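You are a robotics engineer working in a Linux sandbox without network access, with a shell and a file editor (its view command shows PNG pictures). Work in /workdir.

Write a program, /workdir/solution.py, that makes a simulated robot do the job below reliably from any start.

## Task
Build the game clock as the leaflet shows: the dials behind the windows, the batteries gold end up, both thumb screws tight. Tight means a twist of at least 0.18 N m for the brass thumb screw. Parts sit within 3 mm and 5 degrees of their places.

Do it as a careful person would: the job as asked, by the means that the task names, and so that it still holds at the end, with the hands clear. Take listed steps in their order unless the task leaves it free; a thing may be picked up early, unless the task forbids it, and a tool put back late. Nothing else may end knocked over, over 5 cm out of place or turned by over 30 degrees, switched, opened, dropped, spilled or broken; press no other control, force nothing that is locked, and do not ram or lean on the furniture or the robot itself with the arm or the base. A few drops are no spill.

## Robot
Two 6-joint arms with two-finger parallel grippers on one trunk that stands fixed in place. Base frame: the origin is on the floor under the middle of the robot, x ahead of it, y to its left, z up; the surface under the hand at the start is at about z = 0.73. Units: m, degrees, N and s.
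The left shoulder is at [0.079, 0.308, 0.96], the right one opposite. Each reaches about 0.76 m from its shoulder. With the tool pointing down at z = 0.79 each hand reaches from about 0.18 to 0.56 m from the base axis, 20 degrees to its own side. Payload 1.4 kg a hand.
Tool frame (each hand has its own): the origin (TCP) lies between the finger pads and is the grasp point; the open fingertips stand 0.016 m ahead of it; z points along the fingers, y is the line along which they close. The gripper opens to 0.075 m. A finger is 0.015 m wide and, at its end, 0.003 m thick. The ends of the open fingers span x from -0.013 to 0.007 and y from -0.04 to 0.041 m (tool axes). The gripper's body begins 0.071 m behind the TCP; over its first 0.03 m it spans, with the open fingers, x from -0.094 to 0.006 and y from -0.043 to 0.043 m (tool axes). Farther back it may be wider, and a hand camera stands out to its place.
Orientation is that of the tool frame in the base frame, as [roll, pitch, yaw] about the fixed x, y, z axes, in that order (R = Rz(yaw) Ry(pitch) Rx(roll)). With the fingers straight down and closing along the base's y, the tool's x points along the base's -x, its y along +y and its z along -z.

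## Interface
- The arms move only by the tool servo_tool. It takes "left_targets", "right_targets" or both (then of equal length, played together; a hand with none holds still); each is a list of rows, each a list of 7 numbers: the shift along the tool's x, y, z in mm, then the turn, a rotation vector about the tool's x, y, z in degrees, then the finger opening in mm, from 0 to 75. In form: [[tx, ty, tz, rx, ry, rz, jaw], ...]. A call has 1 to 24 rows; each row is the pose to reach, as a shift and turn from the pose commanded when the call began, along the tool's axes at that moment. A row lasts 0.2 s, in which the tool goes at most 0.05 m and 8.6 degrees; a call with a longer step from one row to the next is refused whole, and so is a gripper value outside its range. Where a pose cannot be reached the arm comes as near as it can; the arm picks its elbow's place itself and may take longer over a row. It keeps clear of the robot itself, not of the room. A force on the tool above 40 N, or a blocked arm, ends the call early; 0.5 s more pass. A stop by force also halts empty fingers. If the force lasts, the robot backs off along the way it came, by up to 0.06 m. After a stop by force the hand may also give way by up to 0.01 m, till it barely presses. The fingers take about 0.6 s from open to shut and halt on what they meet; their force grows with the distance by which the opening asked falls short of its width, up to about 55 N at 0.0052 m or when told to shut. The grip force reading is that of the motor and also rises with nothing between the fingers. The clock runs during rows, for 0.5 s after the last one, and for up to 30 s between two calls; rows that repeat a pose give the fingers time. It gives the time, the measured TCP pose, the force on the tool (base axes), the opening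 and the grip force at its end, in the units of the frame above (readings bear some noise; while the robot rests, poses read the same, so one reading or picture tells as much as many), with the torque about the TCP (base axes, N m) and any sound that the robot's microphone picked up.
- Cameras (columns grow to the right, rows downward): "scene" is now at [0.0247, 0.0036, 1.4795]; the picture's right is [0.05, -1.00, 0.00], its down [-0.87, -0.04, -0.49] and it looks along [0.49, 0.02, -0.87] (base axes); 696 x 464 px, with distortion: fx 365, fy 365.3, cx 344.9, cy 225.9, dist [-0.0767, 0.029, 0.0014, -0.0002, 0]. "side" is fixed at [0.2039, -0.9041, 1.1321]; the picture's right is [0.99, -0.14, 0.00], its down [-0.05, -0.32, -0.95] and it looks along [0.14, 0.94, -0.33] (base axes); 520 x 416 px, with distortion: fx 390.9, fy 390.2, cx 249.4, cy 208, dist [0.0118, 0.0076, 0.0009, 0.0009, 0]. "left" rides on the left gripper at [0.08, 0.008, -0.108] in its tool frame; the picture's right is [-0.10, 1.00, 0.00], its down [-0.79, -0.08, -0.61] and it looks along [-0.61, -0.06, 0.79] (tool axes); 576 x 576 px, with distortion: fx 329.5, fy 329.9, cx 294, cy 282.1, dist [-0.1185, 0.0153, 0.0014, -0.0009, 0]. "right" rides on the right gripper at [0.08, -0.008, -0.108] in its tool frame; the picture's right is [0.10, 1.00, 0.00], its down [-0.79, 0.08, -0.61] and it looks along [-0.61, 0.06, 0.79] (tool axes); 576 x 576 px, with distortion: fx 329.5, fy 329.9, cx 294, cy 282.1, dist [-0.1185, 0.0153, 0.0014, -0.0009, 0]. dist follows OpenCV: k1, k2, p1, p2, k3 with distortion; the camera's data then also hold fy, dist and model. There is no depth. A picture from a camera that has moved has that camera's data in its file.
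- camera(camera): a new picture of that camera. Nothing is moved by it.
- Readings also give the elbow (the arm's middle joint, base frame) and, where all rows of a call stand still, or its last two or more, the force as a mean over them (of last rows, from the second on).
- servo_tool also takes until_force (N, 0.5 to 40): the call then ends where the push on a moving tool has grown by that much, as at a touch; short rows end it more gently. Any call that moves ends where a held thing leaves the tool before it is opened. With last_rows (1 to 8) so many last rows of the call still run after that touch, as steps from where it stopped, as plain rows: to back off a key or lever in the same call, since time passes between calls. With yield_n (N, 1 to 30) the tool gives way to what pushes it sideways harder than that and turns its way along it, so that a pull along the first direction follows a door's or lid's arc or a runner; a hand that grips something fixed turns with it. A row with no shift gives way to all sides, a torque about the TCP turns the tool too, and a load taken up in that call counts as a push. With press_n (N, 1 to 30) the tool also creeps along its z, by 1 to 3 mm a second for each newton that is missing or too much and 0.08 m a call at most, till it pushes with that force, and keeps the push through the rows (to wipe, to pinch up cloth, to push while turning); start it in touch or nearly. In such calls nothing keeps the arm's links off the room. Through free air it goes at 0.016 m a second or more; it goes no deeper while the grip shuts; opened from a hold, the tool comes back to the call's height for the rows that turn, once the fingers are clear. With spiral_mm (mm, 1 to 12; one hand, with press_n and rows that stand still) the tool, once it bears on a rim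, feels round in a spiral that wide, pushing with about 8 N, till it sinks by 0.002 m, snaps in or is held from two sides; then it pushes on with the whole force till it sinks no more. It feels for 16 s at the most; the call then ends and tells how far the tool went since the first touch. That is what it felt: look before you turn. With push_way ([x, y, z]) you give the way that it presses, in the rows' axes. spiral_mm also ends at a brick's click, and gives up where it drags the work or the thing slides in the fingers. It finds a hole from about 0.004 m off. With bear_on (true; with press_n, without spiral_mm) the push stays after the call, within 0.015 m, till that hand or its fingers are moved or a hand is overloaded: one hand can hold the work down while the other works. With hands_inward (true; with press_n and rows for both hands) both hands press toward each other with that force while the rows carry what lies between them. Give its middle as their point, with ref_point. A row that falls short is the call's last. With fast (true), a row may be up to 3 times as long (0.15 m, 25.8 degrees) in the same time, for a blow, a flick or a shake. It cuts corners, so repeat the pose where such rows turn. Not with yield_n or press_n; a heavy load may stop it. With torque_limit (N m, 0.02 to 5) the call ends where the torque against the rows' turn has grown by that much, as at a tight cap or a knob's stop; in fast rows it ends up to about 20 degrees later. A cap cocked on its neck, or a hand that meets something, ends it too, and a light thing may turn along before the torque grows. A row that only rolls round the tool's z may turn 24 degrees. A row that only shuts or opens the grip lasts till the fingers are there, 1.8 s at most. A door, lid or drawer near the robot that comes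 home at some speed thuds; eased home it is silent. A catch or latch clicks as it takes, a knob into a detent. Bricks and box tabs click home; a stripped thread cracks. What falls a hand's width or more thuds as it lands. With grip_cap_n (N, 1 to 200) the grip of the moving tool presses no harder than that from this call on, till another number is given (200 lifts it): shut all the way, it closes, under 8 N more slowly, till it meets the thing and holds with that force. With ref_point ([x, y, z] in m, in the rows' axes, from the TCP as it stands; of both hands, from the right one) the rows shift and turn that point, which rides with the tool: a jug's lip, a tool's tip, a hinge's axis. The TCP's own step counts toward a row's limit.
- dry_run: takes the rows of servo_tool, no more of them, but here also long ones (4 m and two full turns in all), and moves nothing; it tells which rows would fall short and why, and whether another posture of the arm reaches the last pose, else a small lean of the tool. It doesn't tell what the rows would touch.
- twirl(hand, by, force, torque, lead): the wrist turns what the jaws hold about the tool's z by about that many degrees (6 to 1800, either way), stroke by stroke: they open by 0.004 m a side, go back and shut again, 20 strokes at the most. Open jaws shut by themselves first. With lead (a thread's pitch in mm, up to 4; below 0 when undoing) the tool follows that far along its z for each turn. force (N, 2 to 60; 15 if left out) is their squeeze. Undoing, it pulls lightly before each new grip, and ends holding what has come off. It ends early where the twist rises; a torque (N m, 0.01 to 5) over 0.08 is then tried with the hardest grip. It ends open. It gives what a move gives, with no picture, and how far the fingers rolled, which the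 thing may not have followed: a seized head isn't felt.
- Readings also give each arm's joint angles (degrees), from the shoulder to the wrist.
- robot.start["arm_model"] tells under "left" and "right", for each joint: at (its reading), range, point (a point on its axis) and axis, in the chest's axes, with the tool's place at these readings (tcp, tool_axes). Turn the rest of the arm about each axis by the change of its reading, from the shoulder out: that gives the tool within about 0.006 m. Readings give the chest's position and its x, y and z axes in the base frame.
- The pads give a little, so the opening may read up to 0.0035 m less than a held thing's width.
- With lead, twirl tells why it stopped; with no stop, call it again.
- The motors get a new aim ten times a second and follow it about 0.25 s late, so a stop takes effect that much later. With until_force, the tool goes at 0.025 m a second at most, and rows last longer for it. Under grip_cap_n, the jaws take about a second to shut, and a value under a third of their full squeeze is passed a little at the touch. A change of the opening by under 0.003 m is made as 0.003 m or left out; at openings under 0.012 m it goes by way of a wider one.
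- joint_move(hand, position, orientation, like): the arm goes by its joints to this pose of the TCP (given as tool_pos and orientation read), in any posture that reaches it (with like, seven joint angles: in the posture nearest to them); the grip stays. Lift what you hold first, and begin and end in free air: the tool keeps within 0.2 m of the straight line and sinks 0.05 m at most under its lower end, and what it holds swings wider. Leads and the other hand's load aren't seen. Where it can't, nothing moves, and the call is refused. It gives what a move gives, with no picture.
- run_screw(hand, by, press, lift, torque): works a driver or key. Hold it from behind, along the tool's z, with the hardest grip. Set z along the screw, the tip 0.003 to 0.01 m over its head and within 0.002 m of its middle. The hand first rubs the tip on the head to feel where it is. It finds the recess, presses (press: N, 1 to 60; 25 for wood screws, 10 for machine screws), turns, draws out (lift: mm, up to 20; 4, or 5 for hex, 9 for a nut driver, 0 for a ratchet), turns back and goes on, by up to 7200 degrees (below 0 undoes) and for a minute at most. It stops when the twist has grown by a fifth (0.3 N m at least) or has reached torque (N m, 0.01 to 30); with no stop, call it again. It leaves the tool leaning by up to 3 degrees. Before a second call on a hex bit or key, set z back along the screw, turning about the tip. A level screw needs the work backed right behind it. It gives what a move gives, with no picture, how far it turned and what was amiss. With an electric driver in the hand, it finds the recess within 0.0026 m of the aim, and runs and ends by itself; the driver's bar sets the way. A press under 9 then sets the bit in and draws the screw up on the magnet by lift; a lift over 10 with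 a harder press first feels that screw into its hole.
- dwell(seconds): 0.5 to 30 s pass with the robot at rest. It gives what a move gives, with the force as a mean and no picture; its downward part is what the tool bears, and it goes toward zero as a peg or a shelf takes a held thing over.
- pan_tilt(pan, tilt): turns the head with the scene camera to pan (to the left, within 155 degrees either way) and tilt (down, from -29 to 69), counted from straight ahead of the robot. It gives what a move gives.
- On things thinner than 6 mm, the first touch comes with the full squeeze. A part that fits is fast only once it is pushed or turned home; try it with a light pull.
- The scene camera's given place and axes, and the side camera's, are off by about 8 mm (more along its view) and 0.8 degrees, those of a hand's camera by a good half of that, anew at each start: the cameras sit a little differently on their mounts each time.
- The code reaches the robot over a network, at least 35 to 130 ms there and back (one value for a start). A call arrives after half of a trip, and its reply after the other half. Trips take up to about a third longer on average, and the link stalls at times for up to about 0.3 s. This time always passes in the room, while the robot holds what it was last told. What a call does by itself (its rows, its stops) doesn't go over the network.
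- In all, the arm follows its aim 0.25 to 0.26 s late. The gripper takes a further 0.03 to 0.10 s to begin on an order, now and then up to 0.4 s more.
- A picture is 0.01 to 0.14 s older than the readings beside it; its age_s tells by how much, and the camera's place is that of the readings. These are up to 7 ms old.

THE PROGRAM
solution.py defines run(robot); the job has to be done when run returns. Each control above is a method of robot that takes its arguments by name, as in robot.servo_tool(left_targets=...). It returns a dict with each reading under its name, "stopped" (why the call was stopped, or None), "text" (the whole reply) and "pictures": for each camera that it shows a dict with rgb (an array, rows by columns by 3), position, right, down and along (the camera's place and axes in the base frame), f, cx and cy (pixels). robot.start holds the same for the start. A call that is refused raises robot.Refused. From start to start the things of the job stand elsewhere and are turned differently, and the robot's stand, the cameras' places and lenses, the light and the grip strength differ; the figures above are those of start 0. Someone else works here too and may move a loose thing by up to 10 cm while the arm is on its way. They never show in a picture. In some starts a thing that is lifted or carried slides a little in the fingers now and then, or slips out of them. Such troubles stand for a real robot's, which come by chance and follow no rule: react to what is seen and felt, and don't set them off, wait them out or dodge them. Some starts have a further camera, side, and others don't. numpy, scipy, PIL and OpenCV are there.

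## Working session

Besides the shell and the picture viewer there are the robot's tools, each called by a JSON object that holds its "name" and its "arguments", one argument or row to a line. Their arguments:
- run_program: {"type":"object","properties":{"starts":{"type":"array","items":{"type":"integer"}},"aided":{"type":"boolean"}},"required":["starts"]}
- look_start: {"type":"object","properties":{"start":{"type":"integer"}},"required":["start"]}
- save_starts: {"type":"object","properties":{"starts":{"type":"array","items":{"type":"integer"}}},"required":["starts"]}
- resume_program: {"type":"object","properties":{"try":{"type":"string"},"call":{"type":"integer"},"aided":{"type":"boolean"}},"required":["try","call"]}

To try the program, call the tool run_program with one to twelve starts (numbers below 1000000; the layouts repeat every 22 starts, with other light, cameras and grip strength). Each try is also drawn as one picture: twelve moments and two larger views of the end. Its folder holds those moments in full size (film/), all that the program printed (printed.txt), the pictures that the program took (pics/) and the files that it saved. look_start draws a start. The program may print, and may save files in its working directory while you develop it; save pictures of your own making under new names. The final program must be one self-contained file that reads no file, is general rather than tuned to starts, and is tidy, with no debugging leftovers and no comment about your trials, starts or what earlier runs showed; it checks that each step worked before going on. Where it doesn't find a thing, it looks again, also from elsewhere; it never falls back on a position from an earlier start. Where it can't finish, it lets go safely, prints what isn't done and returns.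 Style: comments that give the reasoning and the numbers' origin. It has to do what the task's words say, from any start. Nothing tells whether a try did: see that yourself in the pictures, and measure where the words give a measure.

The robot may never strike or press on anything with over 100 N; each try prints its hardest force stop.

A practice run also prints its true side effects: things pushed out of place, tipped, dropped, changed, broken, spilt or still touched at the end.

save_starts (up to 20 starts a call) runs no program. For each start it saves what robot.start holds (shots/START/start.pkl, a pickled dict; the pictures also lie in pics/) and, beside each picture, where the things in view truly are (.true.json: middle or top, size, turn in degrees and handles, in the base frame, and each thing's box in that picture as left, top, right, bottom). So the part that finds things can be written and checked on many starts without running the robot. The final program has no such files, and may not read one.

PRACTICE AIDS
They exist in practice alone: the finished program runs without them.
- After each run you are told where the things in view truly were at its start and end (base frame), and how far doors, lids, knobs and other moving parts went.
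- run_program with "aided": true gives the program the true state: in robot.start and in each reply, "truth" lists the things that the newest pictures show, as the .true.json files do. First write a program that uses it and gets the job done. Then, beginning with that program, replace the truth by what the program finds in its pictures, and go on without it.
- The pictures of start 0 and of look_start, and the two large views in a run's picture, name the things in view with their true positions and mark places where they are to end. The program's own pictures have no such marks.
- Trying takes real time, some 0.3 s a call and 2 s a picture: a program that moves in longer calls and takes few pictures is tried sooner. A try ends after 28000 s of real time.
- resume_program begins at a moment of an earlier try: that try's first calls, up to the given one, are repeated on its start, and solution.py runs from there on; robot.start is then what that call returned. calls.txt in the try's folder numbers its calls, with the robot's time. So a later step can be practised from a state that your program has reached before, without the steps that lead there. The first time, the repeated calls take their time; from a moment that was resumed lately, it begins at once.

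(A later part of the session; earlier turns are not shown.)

View /workdir/runs/053_start207/film.png

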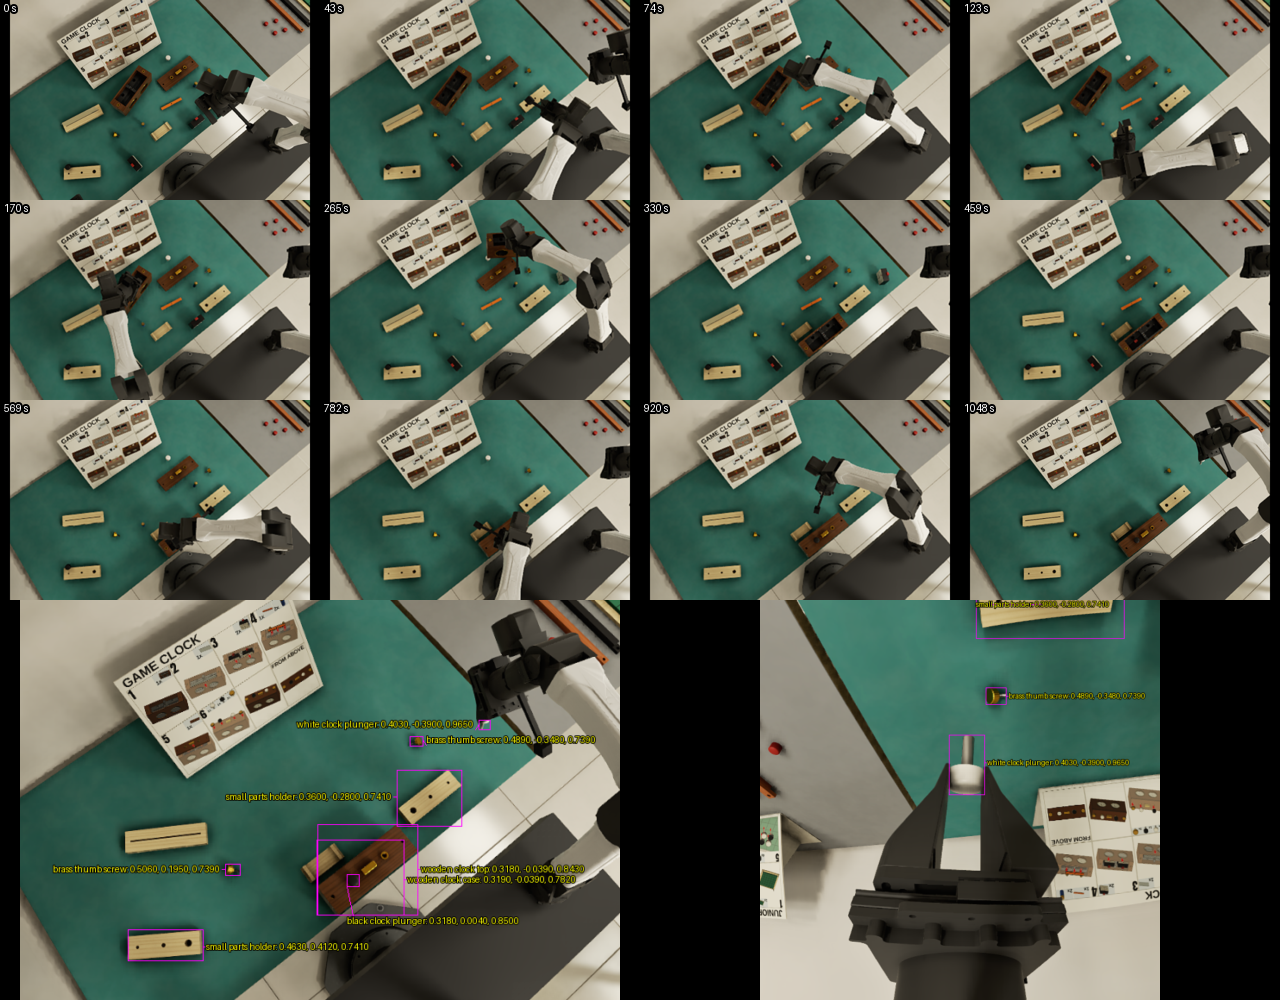

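```bash
cd /workdir; wc -l src/*.py; cat src/50_world.py
```

```text
    37 src/00_head.py
    75 src/10_geometry.py
    56 src/20_kinematics.py
   138 src/30_shapes.py
   115 src/35_parts.py
   345 src/40_vision.py
   131 src/45_arm.py
   516 src/50_world.py
    53 src/55_ground.py
   314 src/60_motion.py
   102 src/65_looking.py
   116 src/70_grips.py
   382 src/75_planning.py
   393 src/80_handling.py
   411 src/85_job.py
  3184 total
# ---------------------------------------------------------------------------------- world

class Thing:
    """A part or a holder. Its pose counts from its parent: the base, an arm's tool or a thing."""

    def __init__(self, kind, slot, local):
        self.kind, self.shape, self.slots = kind, SHAPES[kind], slice(slot, slot + 6)
        self.local, self.parent = local, None
        self.belief = 0  # grows with each sighting, falls when it is missed in plain view
        self.facing = 0  # evidence that it is not turned end for end
        self.seen = -1  # the number of the last picture that showed it
        self.hidden = False  # the last picture could not tell
        self.play = None  # how it may have slid in the fingers or stuck above its seat (covariance)
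        self.failures = []  # poses of the tool in which it could not be gripped
        self.speed, self.track = np.zeros(3), None  # if it rolls; and when and where it showed

    def pose(self):
        if self.parent is None:
            return self.local
        return (self.parent.tool() if isinstance(self.parent, Arm) else self.parent.pose()) @ self.local

    def ahead(self, seconds):
        return shifted(self.pose(), self.speed * seconds)

    def time_it(self, time):
        """Finds its speed from two sightings. A round part on its side may wander on for minutes."""
        T = self.pose()
        if self.parent or self.kind not in ROUND or abs(T[2, 2]) > 0.15:
            self.speed, self.track = np.zeros(3), None
        elif self.track is None or time > self.track[0] + 30 or T[:3, 2] @ self.track[1][:3, 2] < 0.9:
            self.track = time, T
        elif time > self.track[0] + 4:
            way = (self.middle() - apply(self.track[1], self.shape.middle)) * (1, 1, 0)
            self.speed, self.track = way / (time - self.track[0]) * (norm(way) > 5 * MM), (time, T)

    def place(self, parent, T):
        self.parent, self.local, self.play = parent, np.eye(4), None
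        self.speed = self.speed * (parent is None)
        self.local = inv(self.pose()) @ T

    def root(self):
        """The arm that carries it, by itself or on something else; None if it stands."""
        return self.parent.root() if isinstance(self.parent, Thing) else self.parent

    def middle(self):
        return apply(self.pose(), self.shape.middle)


class Fit:
    """A shape fitted to a picture, with its pose in the camera; see View.align and View.check."""

    def __init__(self, *results):
        self.motion, self.matrix, self.vector, self.support, self.marks = results[:5]
        self.agree, self.spill, self.share = results[5:]
        self.pose, self.score, self.end_on = None, None, False


# Scores of fits run up to 1: one that needs no second thought, one that will do for a new
# thing, and one that will do for a thing where it was expected.
SURE, FRESH, GOOD = 0.8, 0.72, 0.62
UNIQUE = ("case", "closed case", "top", "pane holder")
MOVED = 0.13  # someone may move a thing by 10 cm; a first guess at it is good to 3 cm


class World:
    """All that is known: a Kalman filter over the arms' errors and the things' poses."""
    ROOM = 40  # things, with some to spare for false ones

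    def __init__(self, start):
        self.arms = [Arm("left", 0, start), Arm("right", 36, start)]
        self.things, self.pictures, self.time = [], 0, start["time_s"]
        self.case = None  # the one that is built on, once that is settled
        self.sought = set(SHAPES) - {"closed case"}  # the kinds that may lie on the table
        self.astray = set()  # the kinds that are missed, and may have fallen anywhere
        self.excused = []  # things that were just missed in a picture, but then found in their place
        self.P = block_diag(*[arm.prior()[1] for arm in self.arms], np.zeros((6 * self.ROOM,) * 2))
        self.ground, self.rng = Ground(self.arms), np.random.default_rng(0)

    # -- the filter

    def sway(self, owner, camera=False):
        """The motion of a tool, a camera or a thing, in base axes, for each error."""
        M = np.zeros((6, len(self.P)))
        if isinstance(owner, Arm):
            M[:, owner.slots] = owner.sway(camera)
        elif owner is not None:
            M = self.sway(owner.parent)
            M[:, owner.slots] += adjoint(owner.pose())
        return M

    def update(self, H, matrix, vector, noise=0):
        """Takes in information (matrix, vector) on the motion H @ errors, plus some noise."""
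        PH = self.P @ H.T
        gain = PH @ np.linalg.inv(np.eye(len(H)) + matrix @ (H @ PH + noise))
        change = gain @ vector
        self.P -= gain @ matrix @ PH.T
        self.P = (self.P + self.P.T) / 2
        for arm in self.arms:
            arm.errors += change[arm.slots].reshape(6, 6)
        for thing in self.things:
            thing.local = thing.local @ nudge(change[thing.slots])

    def moved(self, arm, travel):
        """Forgets an arm's drift after so much joint travel; it holds for about 30 degrees."""
        keep = np.exp(-travel / (30 * DEG))
        drift = np.arange(18, 24) + arm.slots.start
        arm.errors[3] *= keep
        self.P[drift] *= keep
        self.P[:, drift] *= keep
        self.P[drift, drift] += (1 - keep ** 2) * Arm.DOUBT[18:24] ** 2

    def tick(self, time):
        """Lets things roll on, for half a minute after they last showed."""
        for thing in self.children(None):
            if thing.speed.any() and self.time < thing.track[0] + 30:
                thing.local = thing.ahead(time - self.time)
                self.unsettle(thing, spread((1, 1, 0), (0, 0, 1)) * (time - self.time))
        self.time = time

    def doubt(self, thing, covariance, frame=None):
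        """A covariance of motions in this frame, or about a thing's middle, in the thing's axes."""
        A = adjoint(inv(thing.pose()) @ (pose(p=thing.middle()) if frame is None else frame))
        return A @ covariance @ A.T

    def unsettle(self, thing, covariance, frame=None):
        self.P[thing.slots, thing.slots] += self.doubt(thing, covariance, frame)

    def attach(self, thing, parent):
        """Gives a thing a new parent where it is, and carries the errors over."""
        T = thing.pose()
        H = adjoint(inv(T)) @ (self.sway(thing) - self.sway(parent))
        self.P[thing.slots] = H @ self.P
        self.P[:, thing.slots] = self.P @ H.T
        thing.place(parent, T)

    def reset(self, thing, T, covariance, parent=None, frame=None):
        """Starts a thing's estimate anew at pose T."""
        thing.place(parent, T)
        self.P[thing.slots] = self.P[:, thing.slots] = 0
        self.unsettle(thing, covariance, frame)

    def add(self, kind, T, covariance, parent=None):
        used = {thing.slots.start for thing in self.things}
        thing = Thing(kind, min(set(range(72, len(self.P), 6)) - used), T)
        self.things.append(thing)
        self.reset(thing, T, covariance, parent)
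        return thing

    def forget(self, thing):
        for child in self.children(thing):
            self.forget(child)
        self.things.remove(thing)

    def children(self, parent):
        return [thing for thing in self.things if thing.parent is parent]

    def named(self, *kinds):
        return sorted((t for t in self.things if t.kind in kinds), key=lambda t: -t.belief)

    def obstacles(self, *without):
        """(shape, pose) of everything that is not in a hand."""
        return [(t.shape, t.pose()) for t in self.things if t.root() not in without + tuple(self.arms)
                and t not in without and t.parent not in without]

    # -- pictures

    def scene(self, arm, *without):
        """What can hide something from an arm's camera, in that camera's axes."""
        back = inv(arm.camera())
        return [(t.shape, back @ t.pose()) for t in self.things
                if t.kind != "pane" and t not in without and (t.parent or t) not in without]

    def other_arm(self, arm):
        """The pixels that the other arm covers in this arm's picture."""
        other = next(a for a in self.arms if a is not arm)
        frames = other.frames()
        centres, radii = arm_spheres(frames)
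        seen = apply(inv(arm.camera()), np.vstack([apply(frames[-1], hand_points(other.width)), centres]))
        mask, pixels = np.zeros(arm.lens.size[::-1], np.uint8), arm.lens.project(seen)
        sizes = (np.r_[HAND_RADII, radii] + 3 * MM) * arm.lens.f[0] / np.maximum(seen[:, 2], 0.02)
        for pixel, size in zip(pixels[seen[:, 2] > 0.02], sizes[seen[:, 2] > 0.02]):
            cv2.circle(mask, pixel.round().astype(int).tolist(), int(size) + 1, 1, -1)
        return mask > 0

    def gauge(self, arm, view):
        """Finds the camera's place on its mount from the fingertips, when table is behind them."""
        T = inv(arm.eye())
        if sum(abs(width - arm.width) < 0.02 for width in arm.gauged) >= 2 or self.children(arm):
            return
        pixels = arm.lens.project(apply(T, arm.finger_marks(T)[0]))
        behind = lookup(view.colours, pixels[:, None] + grid((-20, 0, 20), (-25, -10)))
        if np.mean(behind == COLOURS.index("table")) < 0.65 or \
                np.mean(np.isin(behind, (COLOURS.index("table"), COLOURS.index("dark")))) < 0.97:
            return
        H = adjoint(inv(arm.tool())) @ (self.sway(arm) - self.sway(arm, True))
        found = view.align(arm.finger_marks, T, H @ self.P @ H.T + spread(0.05, 0.02), self.rng)
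        if found and found[3] > 0.8:
            # Blur makes the thin tips look thicker, so their distance is not taken from this.
            along = np.r_[0.03 * unit(FINGER[0, 0] * Z - arm.eye()[:3, 3]), 0, 0, 0]
            self.update(H, *found[1:3], np.outer(along, along))
            arm.gauged.append(arm.width)

    def trial(self, arm, view, shape, T, prior, others, certain=False, riders=()):
        """Fits a shape near pose T (base frame) to a picture. None if the picture can't tell.

        Unless it is certain what the thing is, more of its colour beside it speaks against it.
        If it is certain, a close view of a corner is as good as a far view of most of it.
        riders: the things that sit in it, which hide some of it wherever it is.
        """
        def beside(at):
            return others + [(t.shape, at @ t.local) for t in riders if t.kind != "pane"]

        T = inv(arm.camera()) @ T
        found = view.align(lambda at: view.marks(shape, at, beside(at)), T, prior, self.rng)
        if found is None:
            return None
        fit = Fit(*found, *view.check(shape, T @ nudge(found[0]), beside(T @ nudge(found[0]))))
        fit.pose = T @ nudge(fit.motion)
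        if (rim := shape.end_rim(inv(fit.pose)[:3, 3])) is not None:
            # A rim by itself tells in which direction it lies (to 0.7 px), and no more.
            way = rim - inv(fit.pose)[:3, 3]
            H = adjoint(inv(pose(swing(Z, way), rim)))[:2] * arm.lens.f[0] / (0.7 * norm(way))
            fit.matrix, fit.vector, fit.end_on = H.T @ H, H.T @ H @ fit.motion, True
        fit.share = max(fit.share, min(fit.marks / 200, 0.7) * (certain and shape.radius > 0.1))
        fit.score = fit.support - 2 * max(fit.spill - 0.02, 0) * (not certain) - max(0.55 - fit.agree, 0)
        fit.score -= max(fit.motion @ np.linalg.solve(prior, fit.motion) - 20, 0) / 40
        here, there = self.stems(arm, view, shape, arm.camera() @ fit.pose)
        fit.dev = here, there  # DEV
        fit.score += 0.15 * here - 0.4 * max(there - here, 0)
        return fit

    def stems(self, arm, view, shape, T):
        """How plainly a lying part's stem shows where it should, and on the head's other side."""
        if not level_stem(shape, T):
            return 0, 0
        return [view.stem(shape, inv(arm.camera()) @ way) for way in (T, end_for_end(shape, T))]

    def relation(self, arm, thing):
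        """The motion of a thing against an arm's camera, in its own axes, for each error."""
        return adjoint(inv(thing.pose())) @ (self.sway(thing) - self.sway(arm, True))

    def sight(self, arm, view, thing, extra=0):
        H = self.relation(arm, thing)
        certain = thing.parent is not None or thing is self.case or thing.belief > 2
        fit = self.trial(arm, view, thing.shape, thing.pose(), H @ self.P @ H.T + spread(0.05, 0.02) + extra,
                         self.scene(arm, thing), certain, self.children(thing))
        self.note(arm, view, thing.kind, fit, "old")  # DEV
        return fit

    def second_sight(self, arm, view, thing):
        """Seeks a thing that fits badly farther off, as far as its play goes."""
        fit = self.sight(arm, view, thing)
        if fit and fit.score <= SURE and thing.play is not None:
            wider = self.sight(arm, view, thing, thing.play)
            if not (wider and wider.share > 0.3 and wider.score > max(fit.score + 0.1, GOOD)):
                wider = thing.parent is arm and fit.score < GOOD and self.swung(arm, view, thing, fit.score + 0.2)
            if wider:
                self.P[thing.slots, thing.slots] += thing.play
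                return wider
        return fit

    def swung(self, arm, view, thing, least):
        """Finds a thing that has swung round between the pads, if it fits at least so well.

        Brass mirrors the wood and never fits well there, so it is the stem that has to show.
        """
        local, stemmed = thing.local, thing.shape in STEMMED
        best = max(least, 0.5 if stemmed else FRESH), None, local
        for angle in np.array([18, -18, 36, -36, 54, -54, 72, -72]) * DEG:
            thing.local = pose(about(Y, angle), PAD * Z) @ pose(p=-PAD * Z) @ local
            fit = self.sight(arm, view, thing, thing.play)
            if fit and fit.share > 0.5 and fit.score > best[0] and not fit.end_on and (
                    not stemmed or view.stem(thing.shape, fit.pose) > 0.3):
                best = fit.score, fit, thing.local
        thing.local = best[2]
        return best[1]

    def accept(self, arm, thing, fit):
        """Takes in a fit's edges, unless they contradict what has been learnt since it began."""
        H, now = self.relation(arm, thing), gap(thing.pose(), arm.camera() @ fit.pose)
        vector = fit.vector + fit.matrix @ (now - fit.motion)
        prior = H @ self.P @ H.T + spread(0.05, 0.02)
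        motion = np.linalg.solve(fit.matrix + np.linalg.inv(prior), vector)
        if motion @ np.linalg.solve(prior, motion) + (motion - now) @ fit.matrix @ (motion - now) > 40:
            return False
        # All edges of a thing may be off alike, by half a pixel; that tells on a small, far one.
        way, radius = thing.middle() - arm.camera()[:3, 3], thing.shape.radius
        bias = 0.5 * norm(way) / arm.lens.f[0] * np.r_[1, 1, norm(way) / radius, [1 / radius] * 3]
        noise = self.doubt(thing, np.diag(bias ** 2), pose(swing(Z, way), thing.middle()))
        self.update(H, fit.matrix, vector, noise * (thing.parent is None))
        thing.seen, thing.belief = self.pictures, min(thing.belief + 1, 4)
        return True

    def turn_over(self, arm, view, case):
        """The case fits its outline either way round; its windows and wells tell which is right."""
        others = self.scene(arm, case)
        for sign, turned in ((1, np.eye(4)), (-1, HALF_TURN)):
            T = inv(arm.camera()) @ case.pose() @ turned
            points, across, step, plain = view.marks(case.shape, T, others)
            x, y, z = points.T / MM
            # The windows' rims, and the wells and the edge of the block that they are in.
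            own = (y < -36.5) | (np.abs(z - 74) < 0.5) & (y > 5) & (y < 28) & (np.abs(x) > 12)
            if own.any():
                pixels, normals, _ = view.slopes(T, points[own], across[own])
                strength = view.crossings(pixels, normals, step[own], plain[own], 1.5)[1].max(1)
                case.facing += sign * np.sum(strength - 0.25) / 20
        if case.facing < 0:
            case.facing *= -1
            self.flip(case)

    def slacks(self, kind, T, view, blob):
        """The doubts about a new thing's pose, each with its handicap. It lies flat on the
        table, or else it leans or stands on another thing that it touches."""
        tilt = 2 if kind == "screw" else 0.3 if kind in ROUND else 0.1
        yield 0, spread((30, 30, 0.15 + tilt / 5), (tilt, tilt, 10))
        points = apply(T, SHAPES[kind].body)
        beside = lookup(view.labels, blob[::len(blob) // 300 + 1, None] + grid((-4, 4), (-4, 4)))
        if kind in PINCHES and kind != "case" and (np.mean(beside == COLOURS.index("pine")) > 0.03 or any(
                t.shape.distance(apply(inv(t.pose()), points)).min() < 3 * MM
                for t in self.children(None) if t.kind != kind and t.shape.radius > 0.04)):
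            yield 0.12, spread((30, 30, 6), (12, 12, 10))

    def unexplained(self, arm, view, margin=3):
        """A picture's labels without the things that are known to be there."""
        labels = view.labels.copy()
        for thing in self.things:
            if thing.kind != "pane" and (thing.seen == self.pictures or thing.root() or thing.hidden):
                labels[view.outline(thing.shape, inv(arm.camera()) @ thing.pose(), margin)] = UNSEEN
        return labels

    def blobs(self, arm, labels, colour, level=0.03):
        """The pixels of each patch of a colour that has a part's size at this level above the table."""
        mask = cv2.morphologyEx((labels == COLOURS.index(colour)).astype(np.uint8), cv2.MORPH_OPEN, np.ones((2, 2)))
        count, blobs, boxes, _ = cv2.connectedComponentsWithStats(mask)
        for i in 1 + np.argsort(-boxes[1:count, 4])[:10]:
            left, top, width, height, area = boxes[i]
            window = np.s_[max(top - 6, 0):top + height + 6, max(left - 6, 0):left + width + 6]
            inside = (blobs[window] == i).astype(np.uint8)
            rim = labels[window][cv2.dilate(inside, np.ones((11, 11))) > cv2.dilate(inside, np.ones((5, 5)))]
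            # Pictures of the parts on the leaflet have white all round; a tab has its movement.
            ground = np.isin(rim, [COLOURS.index(c) for c in ("table", "dark")[:1 + (colour == "red")]])
            blob = np.argwhere(inside)[:, ::-1] + (window[1].start, window[0].start)
            way = arm.camera()[:3, :3] @ arm.lens.rays(blob.mean(0))[0]
            depth = (TABLE + level - arm.camera()[2, 3]) / min(way[2], -1e-3)
            size = area * (depth / arm.lens.f[0] / MM) ** 2
            if area >= 14 and ground.mean() > 0.12 and depth * norm(way) < 0.75 and \
                    SIZES[colour][0] < size < SIZES[colour][1]:
                yield blob

    def discover(self, arm, view, colour, doubtful):
        """Tries the kinds that this colour stands for on each blob that nothing explains.

        doubtful: the fits of known things that were only fair; a new guess has to beat them.
        """
        kinds = [kind for kind in SIGNS[colour] if kind in self.sought]
        labels = self.unexplained(arm, view)
        for blob in self.blobs(arm, labels, colour) if kinds else ():
            if np.mean(lookup(labels, blob) == UNSEEN) > 0.5:
                continue
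            # The usual way of lying comes first, unless another fits clearly better.
            guesses = sorted(((score * (0.85 if n else 1), T, kind, n)
                              for kind in kinds for n, rest in enumerate(RESTING[kind])
                              for score, T in view.guess(kind, rest, colour, blob, labels, arm.camera(), self.rng)),
                             key=lambda guess: -guess[0])
            best = None
            for score, T, kind, lie in guesses[:4]:
                if score < max(0.3 * len(blob), 0.7 * guesses[0][0]):
                    break
                shape = SHAPES[kind]
                if np.diff(self.stems(arm, view, shape, T)) > 0.5:
                    T = end_for_end(shape, T)
                rivals = [t for t in self.children(None) if t.seen < self.pictures and t.kind in SIGNS[colour]
                          and norm(t.middle() - apply(T, shape.middle)) <
                          (MOVED * (t.kind == kind) if t is self.case else 0.025 + 0.3 * shape.radius)]
                riders = self.children(self.case) if self.case in rivals else []
                if riders and T[:3, 0] @ self.case.pose()[:3, 0] < 0:
                    T = T @ HALF_TURN
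                for handicap, slack in self.slacks(kind, T, view, blob):
                    fit = self.trial(arm, view, shape, T, self.pinned(arm, shape, T, slack),
                                     self.scene(arm, *rivals), riders=riders)
                    self.note(arm, view, kind, fit, f"new{lie} {handicap}")  # DEV
                    if fit and fit.share > (0.75 if colour == "pine" else 0.4) and \
                            not self.collides(shape, arm.camera() @ fit.pose):
                        fit.score -= handicap + 0.08 * (lie > 0) + 0.3 * max(0.9 - fit.share, 0)
                        fit.score -= 0.2 * (fit.end_on and bool(rivals))
                        if best is None or fit.score > best[0].score:
                            best = fit, kind, T, slack, rivals
            if best and best[0].score > max([FRESH] + [doubtful[t].score + 0.05 for t in best[4] if t in doubtful]):
                thing = self.admit(arm, *best)
                labels[view.outline(thing.shape, inv(arm.camera()) @ thing.pose(), 3)] = UNSEEN

    def discover_stray(self, arm, view, kind, doubtful):
        """Seeks a fallen part in any pose, on or against anything: wherever its colours show
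        in the picture, but not in a drawing of all that is known.

        A part that may not be in its seat is left out of the drawing; then the better fit wins.
        """
        shape, camera = SHAPES[kind], arm.camera()
        unsure = next((t for t in doubtful if t.kind == kind and t.parent is self.case and t.belief <= 2
                       and t.seen < self.pictures and not t.hidden), None)
        scene = self.scene(arm, unsure)
        ticks = [np.arange(1, n, 3) for n in arm.lens.size[::-1]]
        rays = arm.lens.rays(grid(*ticks)[:, ::-1])
        depth, drawn, _ = cast(scene, rays)
        depth = np.minimum(depth, (camera[2, 3] - TABLE) / np.maximum(-rays @ camera[2, :3], 1e-3))
        depth, drawn = (a.reshape(len(ticks[0]), -1).repeat(3, 0).repeat(3, 1) for a in (depth, drawn))
        own = np.flatnonzero(AGREE[np.unique(shape.tint)].max(0) > 0.5)
        labels = np.where((drawn > 0) & ~np.isin(view.labels, [*own, UNSEEN]), np.uint8(0), view.labels)
        for label in own:
            expected = (AGREE[drawn, label] > 0.5) | ~AGREE.any(1)[drawn]
            labels[(labels == label) & (cv2.dilate(expected.astype(np.uint8), np.ones((9, 9))) > 0)] = UNSEEN
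        colour, slack = next(c for c in SIGNS if kind in SIGNS[c]), spread(4, 12)
        for blob in list(self.blobs(arm, labels, colour, 0.07))[:3]:
            fits = []
            poses = camera @ view.tumble(kind, colour, blob, labels, depth, self.rng)
            for T in poses[self.ground.at(self.ground.inside, apply(poses, shape.middle)) >= 0]:
                fit = self.trial(arm, view, shape, T, self.pinned(arm, shape, T, slack), scene)
                self.note(arm, view, kind, fit, "stray")  # DEV
                rivals = [unsure] if unsure and norm(unsure.middle() - apply(T, shape.middle)) < 0.03 else []
                if fit and fit.share > 0.6 and not fit.end_on and not self.collides(shape, camera @ fit.pose) and \
                        fit.score > max([FRESH] + [doubtful[t].score + 0.1 for t in rivals]):
                    fits.append((fit, kind, T, slack, rivals))
            if fits:
                self.admit(arm, *max(fits, key=lambda found: found[0].score))
                return

    def pinned(self, arm, shape, T, slack):
        """The doubt about a guess, in its own axes: its blob fixes it across the line of sight."""
        middle, slots = apply(T, shape.middle), np.s_[arm.slots, arm.slots]
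        A, H = adjoint(inv(T) @ pose(p=middle)), adjoint(inv(T)) @ arm.sway(True)
        sideways = adjoint(inv(pose(swing(Z, middle - arm.camera()[:3, 3]), middle)) @ T)[:2]
        sideways /= 2 * MM + 0.04 * shape.radius
        return np.linalg.inv(np.linalg.inv(A @ slack @ A.T + H @ self.P[slots] @ H.T) + sideways.T @ sideways)

    def collides(self, shape, T):
        inner = apply(T, shape.skin - shape.normal * 3 * MM)
        return any(np.mean(t.shape.distance(apply(inv(t.pose()), inner)) < 0) > 0.15
                   for t in self.things if t.seen == self.pictures)

    def admit(self, arm, fit, kind, T, slack, rivals):
        """Takes in a new sighting. If that kind is missed near by, it is the same thing, moved."""
        gone = [t for t in self.children(None) if t.seen < self.pictures and t.kind == kind and
                (kind in UNIQUE or not t.hidden) and norm(t.middle() - apply(T, SHAPES[kind].middle)) < MOVED]
        thing = next((t for t in rivals + gone if t.kind == kind), None)
        if thing is None:
            if len(self.things) > self.ROOM - 3:
                self.forget(min(self.children(None), key=lambda t: t.belief))
            thing = self.add(kind, T, slack)
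            if kind == "pane holder" and "pane" in self.sought:
                # The pane stands 15 mm deep in the slot, which leaves it a little play.
                self.add("pane", shifted(T, 5 * MM * Z), spread((0.6, 0.6, 0.1), (0.8, 0.8, 0.2)), thing)
        else:
            backward = T[:3, 0] @ thing.pose()[:3, 0] < 0
            self.reset(thing, T, slack)
        self.accept(arm, thing, fit)
        if thing in rivals + gone and backward and kind in UNIQUE:
            self.flip(thing)
        for rival in rivals:
            if rival is not thing:
                self.forget(rival)
        return thing

    def flip(self, thing):
        """Turns a thing's estimate end for end."""
        A = adjoint(HALF_TURN)
        thing.local = thing.local @ HALF_TURN
        self.P[thing.slots] = A @ self.P[thing.slots]
        self.P[:, thing.slots] = self.P[:, thing.slots] @ A.T

    def digest(self, arm, picture):
        """Takes in a picture of an arm's camera, made where the arm now stands."""
        self.pictures += 1
        view = View(picture, arm.lens)
        self.gauge(arm, view)
        view.hide(arm.mask(arm.width, 3 if arm.gauged else 18) | self.other_arm(arm))
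        if self.case and not self.case.root():
            # The work on the case pushes it about.
            self.case.play = self.doubt(self.case, spread((6, 6, 0), (0, 0, 3)))
        # What shows whole and plainly fixes the camera first; the rest is then sought closely.
        doubtful = {}
        for first in (True, False):
            for thing in sorted(self.things, key=lambda t: (t.kind == "pane", -t.shape.radius)):
                if thing.seen < self.pictures and (first or thing in doubtful):
                    fit = self.sight(arm, view, thing) if first else self.second_sight(arm, view, thing)
                    thing.hidden = fit is None or fit.share < 0.5
                    if fit:
                        # The case is not left in doubt, as the parts in it are sought from it.
                        plain = fit.share > (0.75 if first else 0.15) and fit.score > SURE
                        plain |= not first and thing is self.case and fit.share > 0.4 and fit.score > GOOD
                        if not (plain and self.accept(arm, thing, fit)):
                            doubtful[thing] = fit
        for colour in SIGNS:
            self.discover(arm, view, colour, doubtful)
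        for kind in sorted(self.astray):
            self.discover_stray(arm, view, kind, doubtful)
        for thing, fit in doubtful.items():
            if thing in self.things and thing.seen < self.pictures:
                if fit.share > 0.4 and fit.score > GOOD:
                    self.accept(arm, thing, fit)
                elif fit.share > 0.6 and fit.agree < 0.2 and fit.support < 0.65 and thing not in self.excused and (
                        not isinstance(thing.parent, Thing) or thing.parent.seen == self.pictures):
                    thing.belief = max(thing.belief - 2, 0)
        for thing in self.named("case"):
            if thing.seen == self.pictures and not self.children(thing):
                self.turn_over(arm, view, thing)
        for thing in self.children(None):
            if thing.belief <= 0 and thing is not self.case:
                self.forget(thing)
            elif thing.seen == self.pictures:
                thing.time_it(self.time)
        self.ground.record(self.unexplained(arm, view, 5), arm.lens, arm.camera(),
                           [t for t in self.children(None) if t.seen == self.pictures])
        return view

    def note(self, *a):  # DEV
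        pass  # DEV
```

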